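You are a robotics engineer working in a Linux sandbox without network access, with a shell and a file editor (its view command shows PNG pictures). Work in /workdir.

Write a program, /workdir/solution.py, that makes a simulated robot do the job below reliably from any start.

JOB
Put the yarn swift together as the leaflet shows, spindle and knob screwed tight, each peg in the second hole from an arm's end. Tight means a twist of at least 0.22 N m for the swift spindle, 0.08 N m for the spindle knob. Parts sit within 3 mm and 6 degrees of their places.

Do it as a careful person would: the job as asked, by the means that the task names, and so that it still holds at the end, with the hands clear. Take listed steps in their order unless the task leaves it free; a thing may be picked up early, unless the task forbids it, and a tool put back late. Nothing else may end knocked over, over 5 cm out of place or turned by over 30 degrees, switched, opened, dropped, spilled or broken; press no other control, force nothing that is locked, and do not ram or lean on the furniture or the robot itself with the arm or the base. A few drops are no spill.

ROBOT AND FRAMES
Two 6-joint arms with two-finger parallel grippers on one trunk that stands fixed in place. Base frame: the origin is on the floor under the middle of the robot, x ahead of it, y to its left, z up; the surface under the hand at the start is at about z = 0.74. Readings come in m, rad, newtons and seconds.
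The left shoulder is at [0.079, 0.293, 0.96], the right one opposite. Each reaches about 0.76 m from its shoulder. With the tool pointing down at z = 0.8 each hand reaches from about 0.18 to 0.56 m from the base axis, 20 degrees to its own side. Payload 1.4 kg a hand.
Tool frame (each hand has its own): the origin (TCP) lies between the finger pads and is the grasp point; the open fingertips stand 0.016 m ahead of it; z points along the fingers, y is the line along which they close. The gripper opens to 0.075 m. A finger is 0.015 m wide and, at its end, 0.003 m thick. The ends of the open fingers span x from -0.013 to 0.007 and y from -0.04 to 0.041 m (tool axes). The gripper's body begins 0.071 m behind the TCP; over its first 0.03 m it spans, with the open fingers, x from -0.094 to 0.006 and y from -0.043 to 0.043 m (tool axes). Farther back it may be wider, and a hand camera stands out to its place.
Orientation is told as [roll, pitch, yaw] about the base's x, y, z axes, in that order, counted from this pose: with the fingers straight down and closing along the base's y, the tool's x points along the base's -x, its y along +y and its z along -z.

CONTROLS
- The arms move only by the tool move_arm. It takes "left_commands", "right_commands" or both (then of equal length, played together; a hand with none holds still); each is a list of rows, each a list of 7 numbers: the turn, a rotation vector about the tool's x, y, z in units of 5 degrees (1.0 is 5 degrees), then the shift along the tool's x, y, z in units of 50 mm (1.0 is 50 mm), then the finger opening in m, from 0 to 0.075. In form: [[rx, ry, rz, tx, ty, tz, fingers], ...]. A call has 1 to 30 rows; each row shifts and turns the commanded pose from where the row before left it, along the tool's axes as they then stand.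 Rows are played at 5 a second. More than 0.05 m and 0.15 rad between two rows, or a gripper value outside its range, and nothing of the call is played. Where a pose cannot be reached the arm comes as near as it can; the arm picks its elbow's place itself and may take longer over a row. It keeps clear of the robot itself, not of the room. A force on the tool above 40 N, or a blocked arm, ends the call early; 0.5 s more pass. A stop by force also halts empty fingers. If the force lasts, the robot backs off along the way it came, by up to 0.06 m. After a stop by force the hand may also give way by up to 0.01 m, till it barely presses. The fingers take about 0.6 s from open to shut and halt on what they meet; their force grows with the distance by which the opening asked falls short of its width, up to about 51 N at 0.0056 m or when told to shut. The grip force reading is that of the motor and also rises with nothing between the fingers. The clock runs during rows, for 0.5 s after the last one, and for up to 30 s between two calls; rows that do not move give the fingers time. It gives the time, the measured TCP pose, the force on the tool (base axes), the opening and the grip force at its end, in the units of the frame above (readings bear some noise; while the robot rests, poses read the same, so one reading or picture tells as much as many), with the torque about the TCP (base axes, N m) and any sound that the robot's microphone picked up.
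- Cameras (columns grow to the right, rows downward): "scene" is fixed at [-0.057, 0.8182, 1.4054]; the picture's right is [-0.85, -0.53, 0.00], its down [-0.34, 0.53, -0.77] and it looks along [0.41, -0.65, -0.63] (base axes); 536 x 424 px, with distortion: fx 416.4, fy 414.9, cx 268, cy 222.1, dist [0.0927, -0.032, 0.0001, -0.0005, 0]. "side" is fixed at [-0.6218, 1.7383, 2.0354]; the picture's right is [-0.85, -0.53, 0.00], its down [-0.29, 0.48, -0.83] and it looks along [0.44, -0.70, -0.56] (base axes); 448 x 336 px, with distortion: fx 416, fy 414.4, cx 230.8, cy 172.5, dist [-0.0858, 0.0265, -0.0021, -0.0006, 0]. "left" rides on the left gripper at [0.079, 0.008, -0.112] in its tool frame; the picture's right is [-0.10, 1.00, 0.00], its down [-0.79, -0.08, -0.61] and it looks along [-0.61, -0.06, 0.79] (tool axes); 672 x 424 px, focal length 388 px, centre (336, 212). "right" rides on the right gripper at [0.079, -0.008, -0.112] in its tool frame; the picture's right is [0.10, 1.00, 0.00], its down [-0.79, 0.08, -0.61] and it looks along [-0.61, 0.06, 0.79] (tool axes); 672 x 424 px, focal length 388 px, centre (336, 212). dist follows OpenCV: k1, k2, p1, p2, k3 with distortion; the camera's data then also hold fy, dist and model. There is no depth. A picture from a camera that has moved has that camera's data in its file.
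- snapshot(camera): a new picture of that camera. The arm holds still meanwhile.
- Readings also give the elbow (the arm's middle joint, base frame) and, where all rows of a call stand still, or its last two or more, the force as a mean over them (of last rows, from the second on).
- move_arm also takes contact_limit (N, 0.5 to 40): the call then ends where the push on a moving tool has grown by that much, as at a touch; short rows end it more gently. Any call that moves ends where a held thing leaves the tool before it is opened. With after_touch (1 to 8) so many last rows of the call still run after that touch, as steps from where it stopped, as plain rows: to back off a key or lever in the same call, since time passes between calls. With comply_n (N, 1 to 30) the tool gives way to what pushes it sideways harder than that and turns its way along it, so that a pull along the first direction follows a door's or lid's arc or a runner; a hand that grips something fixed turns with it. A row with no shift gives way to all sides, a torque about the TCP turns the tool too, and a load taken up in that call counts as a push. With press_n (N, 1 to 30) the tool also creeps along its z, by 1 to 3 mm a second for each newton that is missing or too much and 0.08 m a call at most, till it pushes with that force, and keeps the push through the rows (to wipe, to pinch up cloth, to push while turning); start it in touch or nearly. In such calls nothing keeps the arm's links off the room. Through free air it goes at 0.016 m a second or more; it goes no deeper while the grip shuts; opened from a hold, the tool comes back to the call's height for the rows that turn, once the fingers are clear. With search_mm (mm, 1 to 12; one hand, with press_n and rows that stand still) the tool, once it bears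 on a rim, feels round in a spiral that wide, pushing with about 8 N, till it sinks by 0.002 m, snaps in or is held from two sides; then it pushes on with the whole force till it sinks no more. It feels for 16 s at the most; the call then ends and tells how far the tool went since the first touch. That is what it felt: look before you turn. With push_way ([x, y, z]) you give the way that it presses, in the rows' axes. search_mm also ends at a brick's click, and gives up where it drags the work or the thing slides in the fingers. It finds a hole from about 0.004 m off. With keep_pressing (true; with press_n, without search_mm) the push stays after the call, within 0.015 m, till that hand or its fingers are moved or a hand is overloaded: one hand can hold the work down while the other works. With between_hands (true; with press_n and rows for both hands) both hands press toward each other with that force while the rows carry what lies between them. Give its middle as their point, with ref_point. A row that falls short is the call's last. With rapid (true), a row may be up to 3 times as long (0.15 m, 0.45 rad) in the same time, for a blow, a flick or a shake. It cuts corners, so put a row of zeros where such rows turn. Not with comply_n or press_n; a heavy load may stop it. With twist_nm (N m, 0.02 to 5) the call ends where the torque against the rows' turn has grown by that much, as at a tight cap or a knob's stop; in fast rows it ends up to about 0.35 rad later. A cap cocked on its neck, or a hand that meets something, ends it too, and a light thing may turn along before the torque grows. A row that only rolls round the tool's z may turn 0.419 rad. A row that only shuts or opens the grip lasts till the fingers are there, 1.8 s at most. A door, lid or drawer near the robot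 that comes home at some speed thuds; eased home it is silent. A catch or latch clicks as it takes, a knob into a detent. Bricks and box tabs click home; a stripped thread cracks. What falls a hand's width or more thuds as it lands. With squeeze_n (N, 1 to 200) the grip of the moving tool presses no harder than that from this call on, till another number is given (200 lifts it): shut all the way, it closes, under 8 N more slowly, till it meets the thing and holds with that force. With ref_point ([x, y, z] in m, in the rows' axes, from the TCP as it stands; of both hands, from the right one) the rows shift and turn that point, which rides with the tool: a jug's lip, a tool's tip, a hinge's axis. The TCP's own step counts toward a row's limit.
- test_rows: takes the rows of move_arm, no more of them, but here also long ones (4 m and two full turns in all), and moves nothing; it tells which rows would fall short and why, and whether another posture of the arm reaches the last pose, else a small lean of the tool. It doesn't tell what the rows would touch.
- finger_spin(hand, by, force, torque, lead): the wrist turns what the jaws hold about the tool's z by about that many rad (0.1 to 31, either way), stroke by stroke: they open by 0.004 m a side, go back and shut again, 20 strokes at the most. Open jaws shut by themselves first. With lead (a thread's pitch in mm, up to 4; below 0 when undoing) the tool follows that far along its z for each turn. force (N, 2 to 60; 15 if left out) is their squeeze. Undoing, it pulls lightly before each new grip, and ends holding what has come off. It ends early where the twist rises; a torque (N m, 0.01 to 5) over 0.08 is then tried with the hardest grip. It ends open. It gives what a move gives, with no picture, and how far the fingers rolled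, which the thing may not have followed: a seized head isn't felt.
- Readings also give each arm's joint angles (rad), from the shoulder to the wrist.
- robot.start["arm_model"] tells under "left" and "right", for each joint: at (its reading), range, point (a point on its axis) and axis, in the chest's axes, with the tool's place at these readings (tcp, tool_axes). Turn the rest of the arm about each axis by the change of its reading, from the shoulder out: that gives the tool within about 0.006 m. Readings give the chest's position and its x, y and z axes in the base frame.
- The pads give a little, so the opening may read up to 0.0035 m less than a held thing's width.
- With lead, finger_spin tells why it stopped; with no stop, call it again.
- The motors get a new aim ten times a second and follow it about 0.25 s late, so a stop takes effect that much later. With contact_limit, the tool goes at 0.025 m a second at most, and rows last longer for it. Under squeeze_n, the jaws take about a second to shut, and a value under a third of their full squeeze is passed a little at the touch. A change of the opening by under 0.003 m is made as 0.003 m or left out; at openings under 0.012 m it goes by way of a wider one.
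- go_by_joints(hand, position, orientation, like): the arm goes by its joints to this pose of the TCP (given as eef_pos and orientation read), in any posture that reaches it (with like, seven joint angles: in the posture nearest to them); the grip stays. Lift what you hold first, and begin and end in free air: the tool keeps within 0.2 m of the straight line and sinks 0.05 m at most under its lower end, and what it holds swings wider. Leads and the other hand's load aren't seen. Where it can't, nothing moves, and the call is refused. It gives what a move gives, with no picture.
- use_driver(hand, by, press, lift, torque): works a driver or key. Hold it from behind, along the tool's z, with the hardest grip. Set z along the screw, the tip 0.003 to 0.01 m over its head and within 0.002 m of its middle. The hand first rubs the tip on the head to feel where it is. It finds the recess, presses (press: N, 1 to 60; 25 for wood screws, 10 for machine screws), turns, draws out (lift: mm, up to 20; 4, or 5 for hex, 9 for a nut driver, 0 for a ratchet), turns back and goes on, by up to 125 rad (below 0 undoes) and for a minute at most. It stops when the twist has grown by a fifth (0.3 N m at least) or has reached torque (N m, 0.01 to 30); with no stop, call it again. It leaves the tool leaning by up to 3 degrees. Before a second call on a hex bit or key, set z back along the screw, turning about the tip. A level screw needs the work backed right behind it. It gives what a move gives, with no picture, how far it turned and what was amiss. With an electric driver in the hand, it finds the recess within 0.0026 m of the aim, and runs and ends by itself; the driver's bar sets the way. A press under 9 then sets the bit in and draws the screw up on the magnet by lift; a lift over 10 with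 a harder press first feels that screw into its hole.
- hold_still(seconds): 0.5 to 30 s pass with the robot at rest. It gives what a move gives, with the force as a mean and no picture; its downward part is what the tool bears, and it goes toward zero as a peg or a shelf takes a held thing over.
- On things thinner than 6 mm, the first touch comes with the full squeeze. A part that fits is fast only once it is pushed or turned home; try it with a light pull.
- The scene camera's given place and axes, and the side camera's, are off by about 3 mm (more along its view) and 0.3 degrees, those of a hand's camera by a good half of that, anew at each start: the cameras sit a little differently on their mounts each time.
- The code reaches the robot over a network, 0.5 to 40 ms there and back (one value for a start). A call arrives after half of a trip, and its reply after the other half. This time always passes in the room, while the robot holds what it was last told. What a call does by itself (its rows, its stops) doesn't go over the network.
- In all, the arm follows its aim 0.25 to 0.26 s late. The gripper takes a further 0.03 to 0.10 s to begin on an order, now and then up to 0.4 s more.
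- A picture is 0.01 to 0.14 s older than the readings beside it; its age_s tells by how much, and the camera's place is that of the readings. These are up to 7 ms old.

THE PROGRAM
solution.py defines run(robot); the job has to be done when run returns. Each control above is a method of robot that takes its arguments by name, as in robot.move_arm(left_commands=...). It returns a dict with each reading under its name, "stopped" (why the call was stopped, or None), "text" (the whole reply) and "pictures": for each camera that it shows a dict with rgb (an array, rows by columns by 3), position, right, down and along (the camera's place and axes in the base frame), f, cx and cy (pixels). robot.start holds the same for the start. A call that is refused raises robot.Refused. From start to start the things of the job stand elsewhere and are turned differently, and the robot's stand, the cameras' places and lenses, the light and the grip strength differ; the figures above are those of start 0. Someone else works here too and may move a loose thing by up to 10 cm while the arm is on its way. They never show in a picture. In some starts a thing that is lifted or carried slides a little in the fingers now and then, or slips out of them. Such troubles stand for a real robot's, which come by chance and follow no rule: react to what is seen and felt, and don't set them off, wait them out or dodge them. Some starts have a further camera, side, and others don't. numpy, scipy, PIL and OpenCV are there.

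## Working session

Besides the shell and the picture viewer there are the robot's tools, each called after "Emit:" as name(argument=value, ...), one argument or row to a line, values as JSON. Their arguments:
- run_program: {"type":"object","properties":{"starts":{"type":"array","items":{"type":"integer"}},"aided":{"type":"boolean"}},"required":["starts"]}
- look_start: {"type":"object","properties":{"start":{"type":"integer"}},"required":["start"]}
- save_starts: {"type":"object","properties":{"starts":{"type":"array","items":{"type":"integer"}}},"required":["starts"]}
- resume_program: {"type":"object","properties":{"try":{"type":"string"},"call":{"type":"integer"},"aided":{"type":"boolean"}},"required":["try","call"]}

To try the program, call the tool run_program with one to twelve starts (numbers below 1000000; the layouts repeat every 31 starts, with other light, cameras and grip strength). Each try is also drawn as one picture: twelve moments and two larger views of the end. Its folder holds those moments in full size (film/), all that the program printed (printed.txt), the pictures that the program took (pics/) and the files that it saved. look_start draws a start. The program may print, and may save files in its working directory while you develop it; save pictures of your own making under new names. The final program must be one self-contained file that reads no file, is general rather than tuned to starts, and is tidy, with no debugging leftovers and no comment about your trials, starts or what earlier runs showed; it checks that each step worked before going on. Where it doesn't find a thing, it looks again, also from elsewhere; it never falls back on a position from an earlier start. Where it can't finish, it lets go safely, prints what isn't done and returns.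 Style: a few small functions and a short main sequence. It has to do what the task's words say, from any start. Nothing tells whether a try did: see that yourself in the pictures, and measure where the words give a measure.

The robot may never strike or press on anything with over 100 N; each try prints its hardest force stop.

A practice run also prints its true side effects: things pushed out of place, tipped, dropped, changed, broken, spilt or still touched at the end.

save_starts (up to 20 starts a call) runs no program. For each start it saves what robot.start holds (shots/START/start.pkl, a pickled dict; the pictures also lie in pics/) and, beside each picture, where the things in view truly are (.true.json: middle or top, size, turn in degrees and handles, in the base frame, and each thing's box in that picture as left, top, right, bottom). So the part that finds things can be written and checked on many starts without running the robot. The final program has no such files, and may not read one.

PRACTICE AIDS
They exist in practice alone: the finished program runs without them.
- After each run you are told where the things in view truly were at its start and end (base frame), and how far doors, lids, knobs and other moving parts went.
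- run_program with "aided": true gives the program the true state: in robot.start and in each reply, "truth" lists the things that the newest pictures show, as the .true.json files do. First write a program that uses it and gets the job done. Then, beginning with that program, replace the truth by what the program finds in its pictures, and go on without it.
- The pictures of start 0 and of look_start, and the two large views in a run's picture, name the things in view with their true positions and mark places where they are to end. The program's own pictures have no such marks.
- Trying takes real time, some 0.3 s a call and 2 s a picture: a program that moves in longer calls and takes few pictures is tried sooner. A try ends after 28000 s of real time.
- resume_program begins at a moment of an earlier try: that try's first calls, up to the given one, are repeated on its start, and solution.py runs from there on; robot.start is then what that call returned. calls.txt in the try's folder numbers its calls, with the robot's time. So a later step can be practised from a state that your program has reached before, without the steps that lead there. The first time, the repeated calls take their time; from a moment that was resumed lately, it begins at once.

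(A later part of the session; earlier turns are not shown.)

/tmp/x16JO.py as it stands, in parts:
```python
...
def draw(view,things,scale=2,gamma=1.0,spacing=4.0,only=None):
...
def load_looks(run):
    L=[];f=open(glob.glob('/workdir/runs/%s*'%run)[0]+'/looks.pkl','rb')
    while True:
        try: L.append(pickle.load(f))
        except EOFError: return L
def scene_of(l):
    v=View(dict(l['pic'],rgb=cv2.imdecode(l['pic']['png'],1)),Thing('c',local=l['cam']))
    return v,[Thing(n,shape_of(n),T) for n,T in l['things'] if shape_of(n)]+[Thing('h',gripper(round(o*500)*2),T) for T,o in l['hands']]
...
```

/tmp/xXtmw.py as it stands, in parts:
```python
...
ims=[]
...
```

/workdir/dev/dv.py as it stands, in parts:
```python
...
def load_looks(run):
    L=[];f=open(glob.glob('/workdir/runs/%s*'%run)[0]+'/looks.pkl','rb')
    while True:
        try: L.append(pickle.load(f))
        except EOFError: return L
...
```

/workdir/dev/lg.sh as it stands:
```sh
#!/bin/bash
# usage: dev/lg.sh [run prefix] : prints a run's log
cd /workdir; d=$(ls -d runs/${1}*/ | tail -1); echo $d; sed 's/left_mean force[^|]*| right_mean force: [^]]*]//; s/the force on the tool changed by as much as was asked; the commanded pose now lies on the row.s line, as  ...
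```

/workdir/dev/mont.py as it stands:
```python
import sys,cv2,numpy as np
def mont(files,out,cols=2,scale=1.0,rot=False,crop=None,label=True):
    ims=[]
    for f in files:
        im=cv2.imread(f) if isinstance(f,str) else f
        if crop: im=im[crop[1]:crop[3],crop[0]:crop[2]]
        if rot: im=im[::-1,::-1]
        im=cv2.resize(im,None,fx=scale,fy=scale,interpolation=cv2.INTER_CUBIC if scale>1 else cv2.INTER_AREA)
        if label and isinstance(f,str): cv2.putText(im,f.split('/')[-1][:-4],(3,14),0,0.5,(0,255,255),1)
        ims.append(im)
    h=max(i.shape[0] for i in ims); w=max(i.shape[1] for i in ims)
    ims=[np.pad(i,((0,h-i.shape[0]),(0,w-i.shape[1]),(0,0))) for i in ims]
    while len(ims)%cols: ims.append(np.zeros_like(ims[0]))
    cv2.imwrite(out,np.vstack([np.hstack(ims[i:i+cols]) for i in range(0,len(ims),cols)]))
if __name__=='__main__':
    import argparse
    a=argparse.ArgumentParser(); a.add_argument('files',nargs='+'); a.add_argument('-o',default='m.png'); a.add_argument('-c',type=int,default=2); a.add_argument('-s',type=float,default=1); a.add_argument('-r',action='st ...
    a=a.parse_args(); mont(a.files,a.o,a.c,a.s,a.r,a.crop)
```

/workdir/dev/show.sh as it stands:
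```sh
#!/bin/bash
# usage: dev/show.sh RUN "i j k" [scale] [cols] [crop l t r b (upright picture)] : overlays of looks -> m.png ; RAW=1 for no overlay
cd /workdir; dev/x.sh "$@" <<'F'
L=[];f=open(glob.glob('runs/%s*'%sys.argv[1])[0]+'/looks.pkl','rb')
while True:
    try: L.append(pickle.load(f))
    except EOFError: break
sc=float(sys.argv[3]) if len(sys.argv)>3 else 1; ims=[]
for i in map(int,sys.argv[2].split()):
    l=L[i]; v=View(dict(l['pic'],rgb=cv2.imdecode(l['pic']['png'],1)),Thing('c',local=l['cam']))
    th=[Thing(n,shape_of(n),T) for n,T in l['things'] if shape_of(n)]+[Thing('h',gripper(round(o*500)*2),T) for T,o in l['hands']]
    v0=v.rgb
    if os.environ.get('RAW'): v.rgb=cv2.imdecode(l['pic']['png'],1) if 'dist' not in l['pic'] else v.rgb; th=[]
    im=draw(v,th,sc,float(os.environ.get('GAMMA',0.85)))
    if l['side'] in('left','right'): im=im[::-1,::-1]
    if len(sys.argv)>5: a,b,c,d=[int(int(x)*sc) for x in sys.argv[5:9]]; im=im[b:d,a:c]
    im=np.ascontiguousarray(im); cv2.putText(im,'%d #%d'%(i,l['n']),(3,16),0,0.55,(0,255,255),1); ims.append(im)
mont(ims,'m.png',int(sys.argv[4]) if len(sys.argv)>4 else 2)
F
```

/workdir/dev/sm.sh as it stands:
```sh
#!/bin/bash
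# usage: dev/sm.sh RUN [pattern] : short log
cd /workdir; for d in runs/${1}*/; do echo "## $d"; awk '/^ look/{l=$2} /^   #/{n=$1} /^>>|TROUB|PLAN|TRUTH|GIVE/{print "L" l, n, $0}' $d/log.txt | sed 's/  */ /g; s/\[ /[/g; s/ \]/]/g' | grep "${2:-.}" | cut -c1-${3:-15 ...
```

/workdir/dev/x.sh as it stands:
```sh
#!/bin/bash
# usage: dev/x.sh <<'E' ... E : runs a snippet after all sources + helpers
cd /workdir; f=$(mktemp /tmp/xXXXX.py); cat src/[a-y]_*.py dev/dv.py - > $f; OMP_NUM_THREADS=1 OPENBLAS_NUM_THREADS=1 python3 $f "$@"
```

View /workdir/m.png

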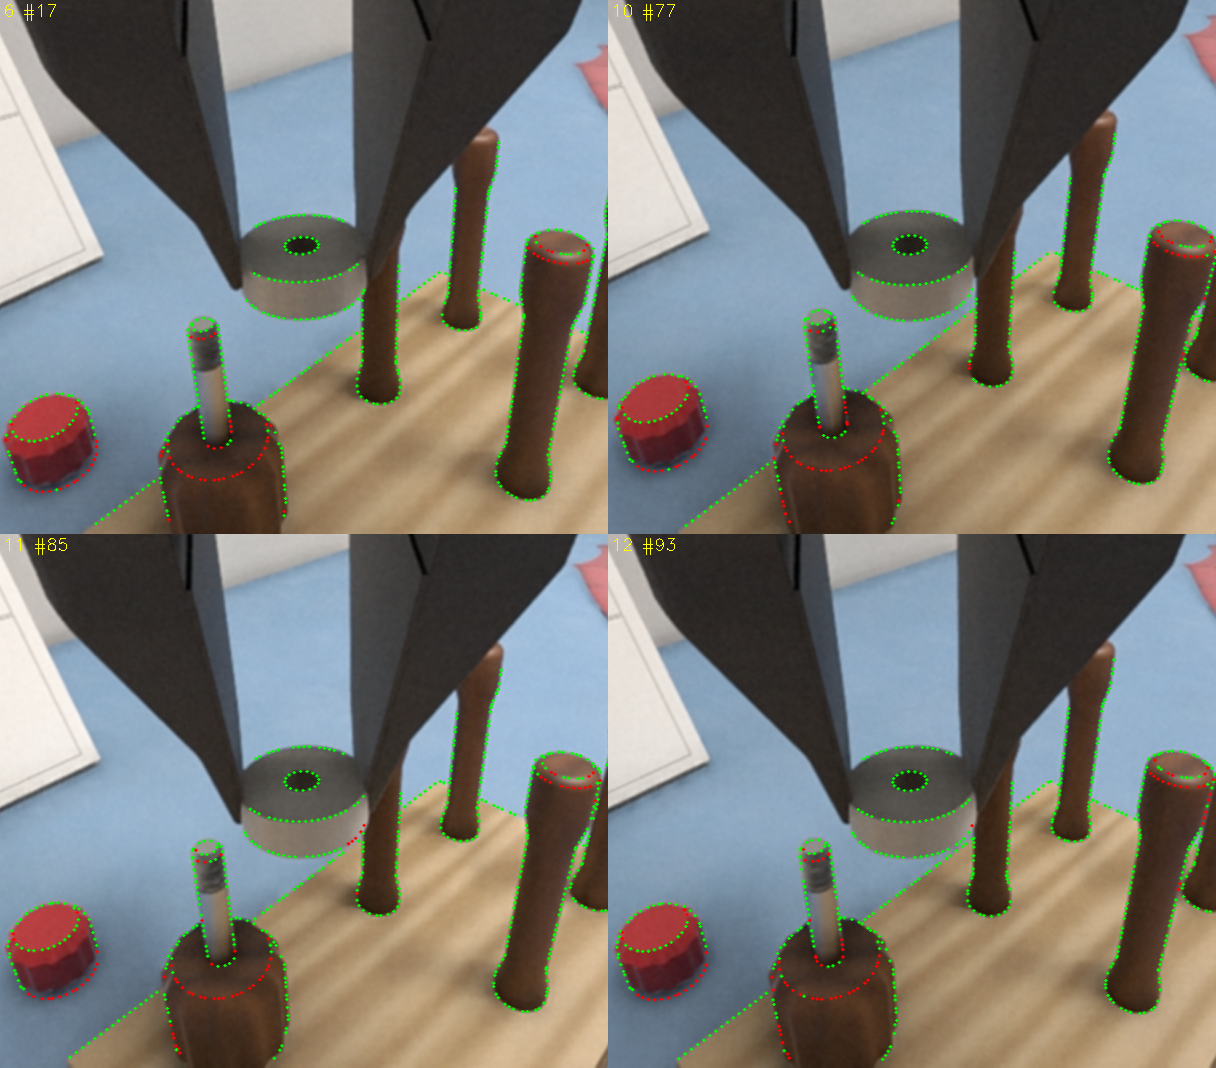

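```bash
cd /workdir; sed -i "s|glob.glob('runs/%s\*'%sys.argv\[1\])\[0\]|sorted(glob.glob('runs/%s*'%sys.argv[1]))[0]|" dev/show.sh; sed -i "s|glob.glob('/workdir/runs/%s\*'%run)\[0\]|sorted(glob.glob('/workdir/runs/%s*'%run))[0]|" dev/dv.py; dev/show.sh 017_start3 "6 10" 1.6 2 150 60 530 424
```

```text
(no output)
```

View /workdir/m.png

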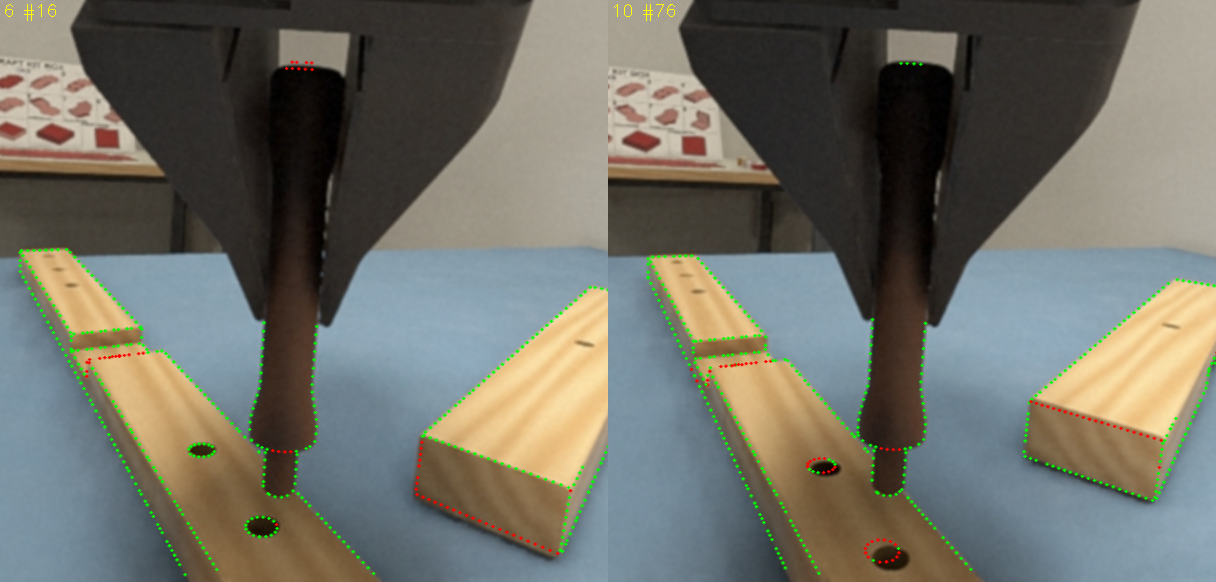

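```bash
cd /workdir; for d in runs/013_*; do echo "## $d"; grep "^ look.*!\|TROUB\|TRUTH" $d/log.txt | awk '/^ look/{printf "L%s:",$2; for(i=4;i<=NF;i++) if($i~/!/) printf "%s",$i; printf " "; next}{print "| " substr($0,1,60)}' | cut -c1-400; echo; done
```

```text
## runs/013_start12
L3:spindle!spindle! L6:spindle!spindle! | TRUTH re-put spindle [-16.3  -5.8   1.1] mm [-15.   11.8 -66
L11:spindle!spindle! L12:spindle!spindle! L13:spindle!spindle! L14:spindle!spindle! L15:spindle!spindle! L16:spindle!spindle! | TROUBLE spindle_in the spindle is not where it was
L17:spindle!spindle! | TROUBLE spindle_in the spindle is not where it was
L18:spindle!spindle! | TROUBLE spindle_in the spindle is not where it was

## runs/013_start13
L35:spindle!spindle! | TROUBLE spindle the spindle is not where it was
L38:spindle!spindle! L39:spindle!spindle! L40:spindle!spindle! L41:spindle!spindle! L42:spindle!spindle! L43:spindle!spindle! L44:spindle!spindle! L45:spindle!spindle! L46:spindle!spindle! L47:spindle!spindle! L48:spindle!spindle! | TROUBLE la the left arm was stopped: stopped in row 4 (left 
L63:Larm!Larm! | TRUTH re-put lower arm [  -4.2   -1.  -127.7] mm [ 0.9 -0.5 
L80:Uarm!Uarm! | TRUTH re-put upper arm [-6.7 -6.2 -6.9] mm [-3.7  0.3 -0.7] 
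L81:Uarm!Uarm! | TROUBLE knob_on no plan for the knob

## runs/013_start17
L16:peg!peg! L17:peg!peg! L20:spindle!spindle! | TROUBLE spindle_in the spindle is not where it was
L28:spindle!spindle! | TROUBLE spindle_in the spindle is not where it was
L38:spindle!spindle! | TROUBLE spindle_in the spindle is not where it was

## runs/013_start18
L1:knob!knob! L2:Lfoot!Lfoot! | TRUTH re-put lower foot [-51.2 -16.5   0.1] mm [-0.  -0.  -3
L3:Lfoot!Lfoot! | TROUBLE lf the lower foot is not where it was
L4:Lfoot!Lfoot! | TRUTH re-put lower foot [-33.  -7.   0.] mm [0. 0. 0.] deg
L25:spindle!spindle! | TROUBLE spindle_in the spindle is not where it was
L29:Lfoot! L38:spindle!spindle! | TROUBLE spindle the spindle is not where it was
L40:spindle!spindle! | TROUBLE spindle the spindle is not where it was
L44:spindle!spindle! L46:spindle!spindle! L47:spindle!spindle! L49:spindle!spindle! L50:spindle!spindle! L51:spindle!spindle! L52:spindle!spindle! L75:ring!ring! | TROUBLE ring not in
L76:ring!ring! | TROUBLE ring the ring is not where it was
L77:ring!ring! | TROUBLE ring the ring is not where it was

## runs/013_start22
L28:spindle!spindle! | TROUBLE spindle the spindle is not where it was
L31:spindle!spindle! L32:spindle!spindle! L33:spindle!spindle! L34:spindle!spindle! L36:spindle!spindle! L42:ring!ring! | TRUTH re-put ring [ 16.5 -72.7  -0.1] mm [0. 0. 1.] deg
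L49:ring!ring! L53:ring!spindle!ring!spindle! | TROUBLE la the spindle is not where it was
L54:Uarm!Larm!ring!Uarm!Larm!ring! | TRUTH re-put lower arm [-41.4  -2.2 -87.3] mm [ 0.1 -0.3  0.
L55:ring!ring! L56:Larm!ring!Larm!ring! | TROUBLE la the lower arm is not where it was
L57:Larm!ring!Larm!ring! | TROUBLE la the lower arm is not where it was

## runs/013_start3
L65:ring!ring! | TROUBLE ring not in
L66:ring!ring! | TROUBLE ring the ring is not where it was
L67:ring!ring! | TROUBLE ring the ring is not where it was

## runs/013_start7
L0:knob!knob! L43:Lfoot!Ufoot!Lfoot!Ufoot! L44:Lfoot!Ufoot!Lfoot!Ufoot! L45:Lfoot!Ufoot!Lfoot!Ufoot! L46:Lfoot!Ufoot!Lfoot!Ufoot! L47:Ufoot!Lfoot!ring!Ufoot!Lfoot!ring! | TROUBLE ring the ring is not where it was
L48:Ufoot!Lfoot!ring!Ufoot!Lfoot!ring! | TROUBLE ring the ring is not where it was
L49:Ufoot!Lfoot!ring!knob!Ufoot!Lfoot!ring!knob! | TROUBLE ring the ring is not where it was

## runs/013_start9
| TROUBLE feet not in
L21:knob!knob! L30:Ufoot! | TROUBLE feet not in
L32:knob!knob! L40:Ufoot!knob!Ufoot!knob! | TROUBLE feet not in
```

```bash
cd /workdir; cat > dev/multi.sh <<'E'
#!/bin/bash
# usage: dev/multi.sh "run:look run:look ..." scale cols [crop] : overlays from several runs -> m.png
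cd /workdir; dev/x.sh "$@" <<'F'
sc=float(sys.argv[2]); ims=[]; C={}
for k in sys.argv[1].split():
    r,i=k.split(':'); l=C.setdefault(r,load_looks(r))[int(i)]
    v,th=scene_of(l)
    im=draw(v,[] if os.environ.get('RAW') else th,sc,0.85)
    if l['side'] in('left','right'): im=im[::-1,::-1]
    if len(sys.argv)>4: a,b,c,d=[int(int(x)*sc) for x in sys.argv[4:8]]; im=im[b:d,a:c]
    im=np.ascontiguousarray(im); cv2.putText(im,k[4:]+' #%d'%l['n'],(3,16),0,0.5,(0,255,255),1); ims.append(im)
mont(ims,'m.png',int(sys.argv[3]))
F
E
chmod +x dev/multi.sh; dev/multi.sh "013_start12:16 013_start13:35 013_start17:20 013_start17:28 013_start18:25 013_start22:28 013_start22:53 013_start7:47" 1.1 4 190 130 490 424
```

```text
(no output)
```

View /workdir/m.png

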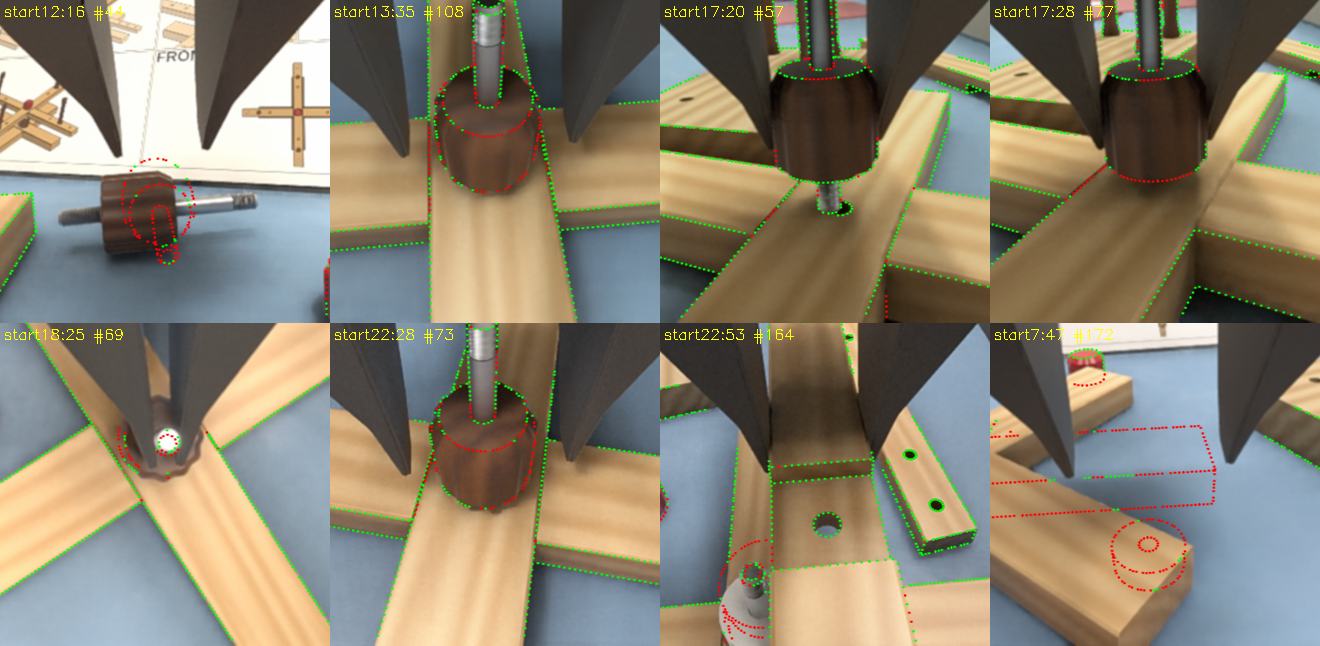

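```bash
cd /workdir; dev/multi.sh "013_start13:35 013_start22:28 013_start17:28" 3.2 3 275 110 395 330; cp m.png m1.png;  RAW=1 dev/multi.sh "013_start13:35 013_start22:28 013_start17:28" 3.2 3 275 110 395 330; python3 -c "
import cv2,numpy as np
a,b=cv2.imread('m1.png'),cv2.imread('m.png'); b=(255*(b/255)**.7).astype('uint8'); cv2.imwrite('m.png',np.vstack([a,b]))"
```

```text
(no output)
```

View /workdir/m.png

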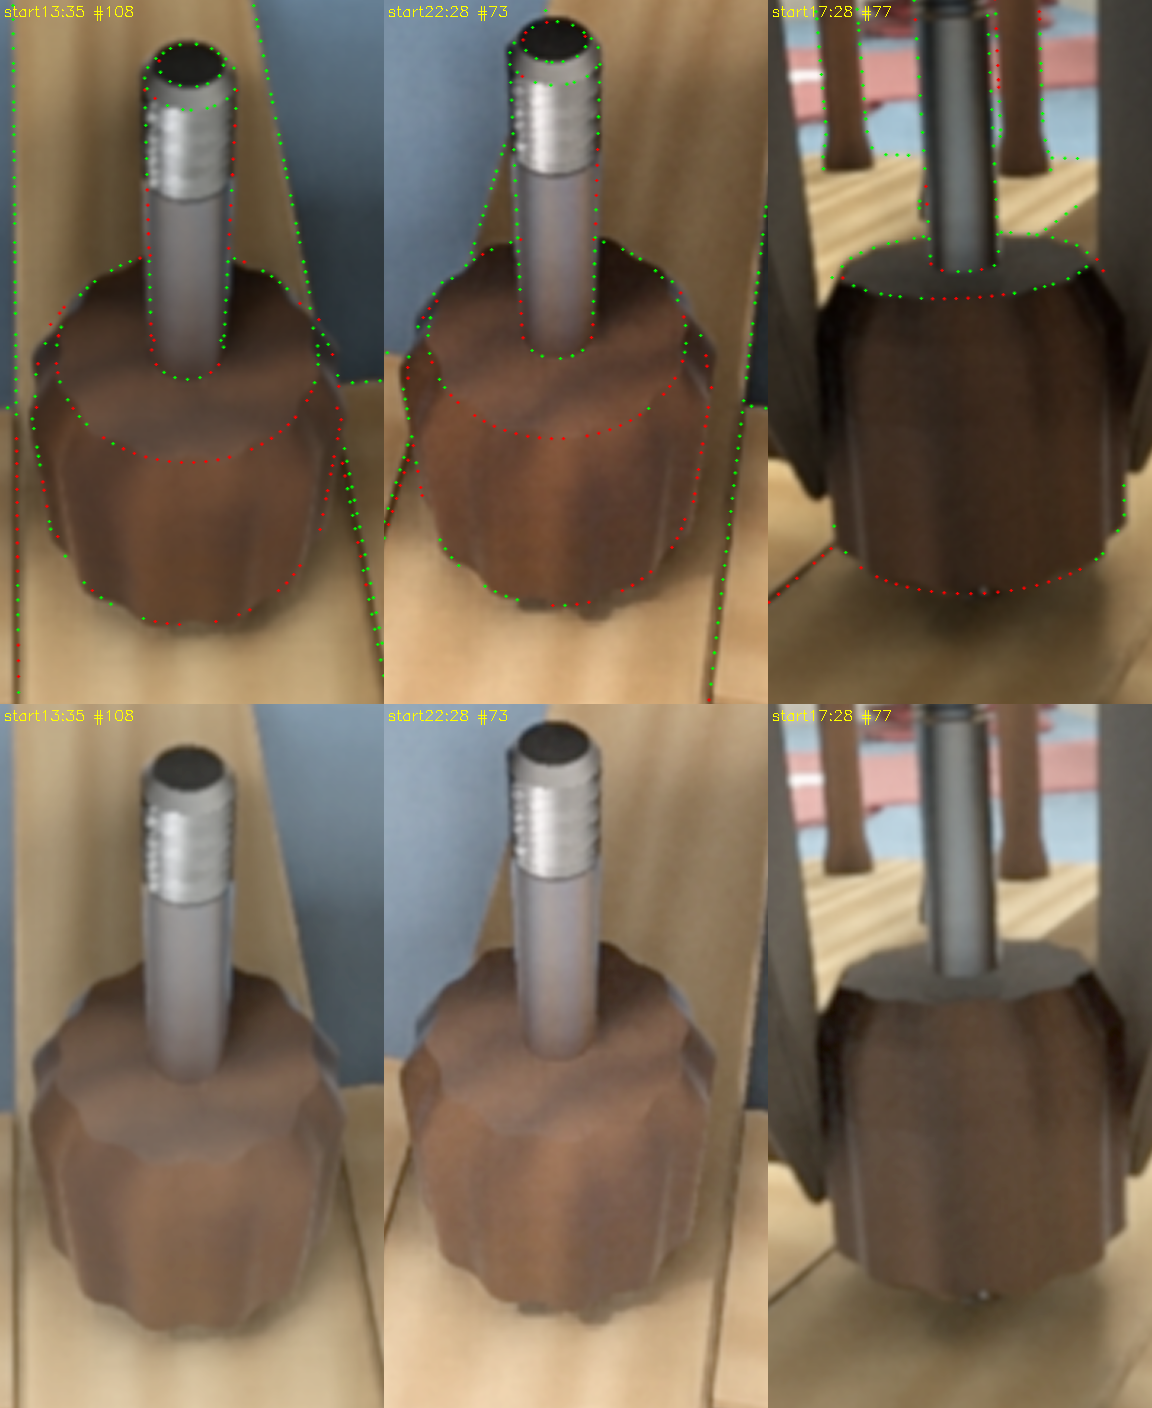

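```bash
cd /workdir; dev/sm.sh 013_start9 lap 130 | head -8; dev/lg.sh 013_start9 130 | sed -n '/checkpoint lf/,$p' | sed -n '14,34p'; dev/multi.sh "013_start9:10 013_start9:11 013_start9:12" 1.0 3 120 60 560 424
```

```text
## runs/013_start9/
L12 #35 >> upper foot lap1 off [-8.4 -0.9 13.8] tilt [0.5 9.7] yaw 0.5 true [0.374, 0.261, 0.766] y90 est-true [-0.3 -1.1 -0.]
L13 #37 >> upper foot lap2 off [-4.9 -0.3 10.3] tilt [-0. 1.7] yaw 1.1 true [0.378, 0.261, 0.764] y91 est-true [-0.9 -0. -1.5]
L16 #44 >> upper foot lap1 off [-9.3 -0.7 13.7] tilt [0.3 9.6] yaw 0.8 true [0.373, 0.263, 0.766] y90 est-true [-0.5 -1.1 -0.1]
L17 #46 >> upper foot lap2 off [-6.8 -0.6 11.1] tilt [0.2 2.] yaw 1.2 true [0.375, 0.263, 0.764] y90 est-true [0. -0.6 -0.7]
L24 #64 >> upper foot lap1 off [-6.8 -0.8 14.] tilt [0.8 9.9] yaw 0.3 true [0.375, 0.264, 0.767] y89 est-true [-0. -1.4 -1.]
L25 #66 >> upper foot lap2 off [-1.5 -0.7 10.7] tilt [-0.1 1.2] yaw 0.6 true [0.38, 0.264, 0.763] y90 est-true [0.2 -1. -0.3]
L28 #73 >> upper foot lap1 off [-8.3 -0.6 13.9] tilt [0.5 9.7] yaw 0.6 true [0.374, 0.265, 0.767] y89 est-true [-0.6 -0.7 -1.1]
 look 10 left Uarm Lfoot(1,0,0|0.1) Ufoot spindle block knob.
   #31 42.7s l 1r  [0.3684,0.2046,0.7783] F [-1.2,-1.0,-0.3] M [-0.06,0.04,0.0] g 0.0438 53 
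 look 11 left Uarm(0,1,-1|0.1) Lfoot(0,1,-0|0.3) Ufoot spindle(1,1,-0|0.2) block knob.
   #33 43.9s l 1r  [0.3773,0.2055,0.7782] F [-1.1,0.0,-2.2] M [-0.09,-0.02,0.02] g 0.0438 53 
   #34 44.6s l 1r  [0.3775,0.2048,0.7772] F [0.2,-0.1,-1.2] M [-0.1,0.03,0.02] g 0.0438 53 
   #35 46.8s l 8r  [0.3785,0.2096,0.77] F [-1.7,-0.1,0.2] M [-0.01,-0.07,0.0] g 0.0438 53 
 look 12 left Uarm(-1,0,2|0.2) Lfoot(-0,1,-0|0.2) Ufoot spindle block
>> upper foot lap1 off [-8.4 -0.9 13.8] tilt [0.5 9.7] yaw 0.5 true [0.374,0.261,0.766] y90 est-true [-0.3 -1.1 -0. ]
   #37 49.2s l 7r  [0.3836,0.2099,0.767] F [-2.1,-0.2,11.6] M [0.21,-0.14,0.1] g 0.0438 53 
 look 13 left Lfoot Uarm Ufoot spindle knob(1,-3,1|0.2) block(1,0,-1|0.2)
>> upper foot lap2 off [-4.9 -0.3 10.3] tilt [-0.   1.7] yaw 1.1 true [0.378,0.261,0.764] y91 est-true [-0.9 -0.  -1.5]
   #39 51.3s l 4r  [0.3614,0.2047,0.7861] F [0.7,-0.4,-2.0] M [-0.09,0.02,0.0] g 0.0438 53 
 look 14 left Uarm Lfoot Ufoot spindle block knob.
   #41 52.4s l 1r  [0.3709,0.2041,0.7818] F [1.4,-1.0,-1.7] M [-0.1,0.03,0.0] g 0.0438 53 
 look 15 left Uarm Lfoot Ufoot spindle block knob
   #43 53.6s l 1r  [0.3739,0.2072,0.7777] F [-1.4,0.1,-1.5] M [-0.13,0.02,0.02] g 0.0438 53 
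   #44 55.7s l 8r  [0.3769,0.2119,0.7702] F [-1.3,0.4,0.4] M [-0.02,-0.01,0.02] g 0.0438 54 
 look 16 left Uarm(-1,0,1|0.2) Lfoot(-0,2,-0|0.1) Ufoot spindle block
>> upper foot lap1 off [-9.3 -0.7 13.7] tilt [0.3 9.6] yaw 0.8 true [0.373,0.263,0.766] y90 est-true [-0.5 -1.1 -0.1]
   #46 58.1s l 7r  [0.3807,0.2123,0.7672] F [-2.1,-1.8,12.2] M [0.21,-0.21,0.09] g 0.0438 53 
 look 17 left Lfoot Uarm(1,-0,-1|0.1) Ufoot spindle block knob
```

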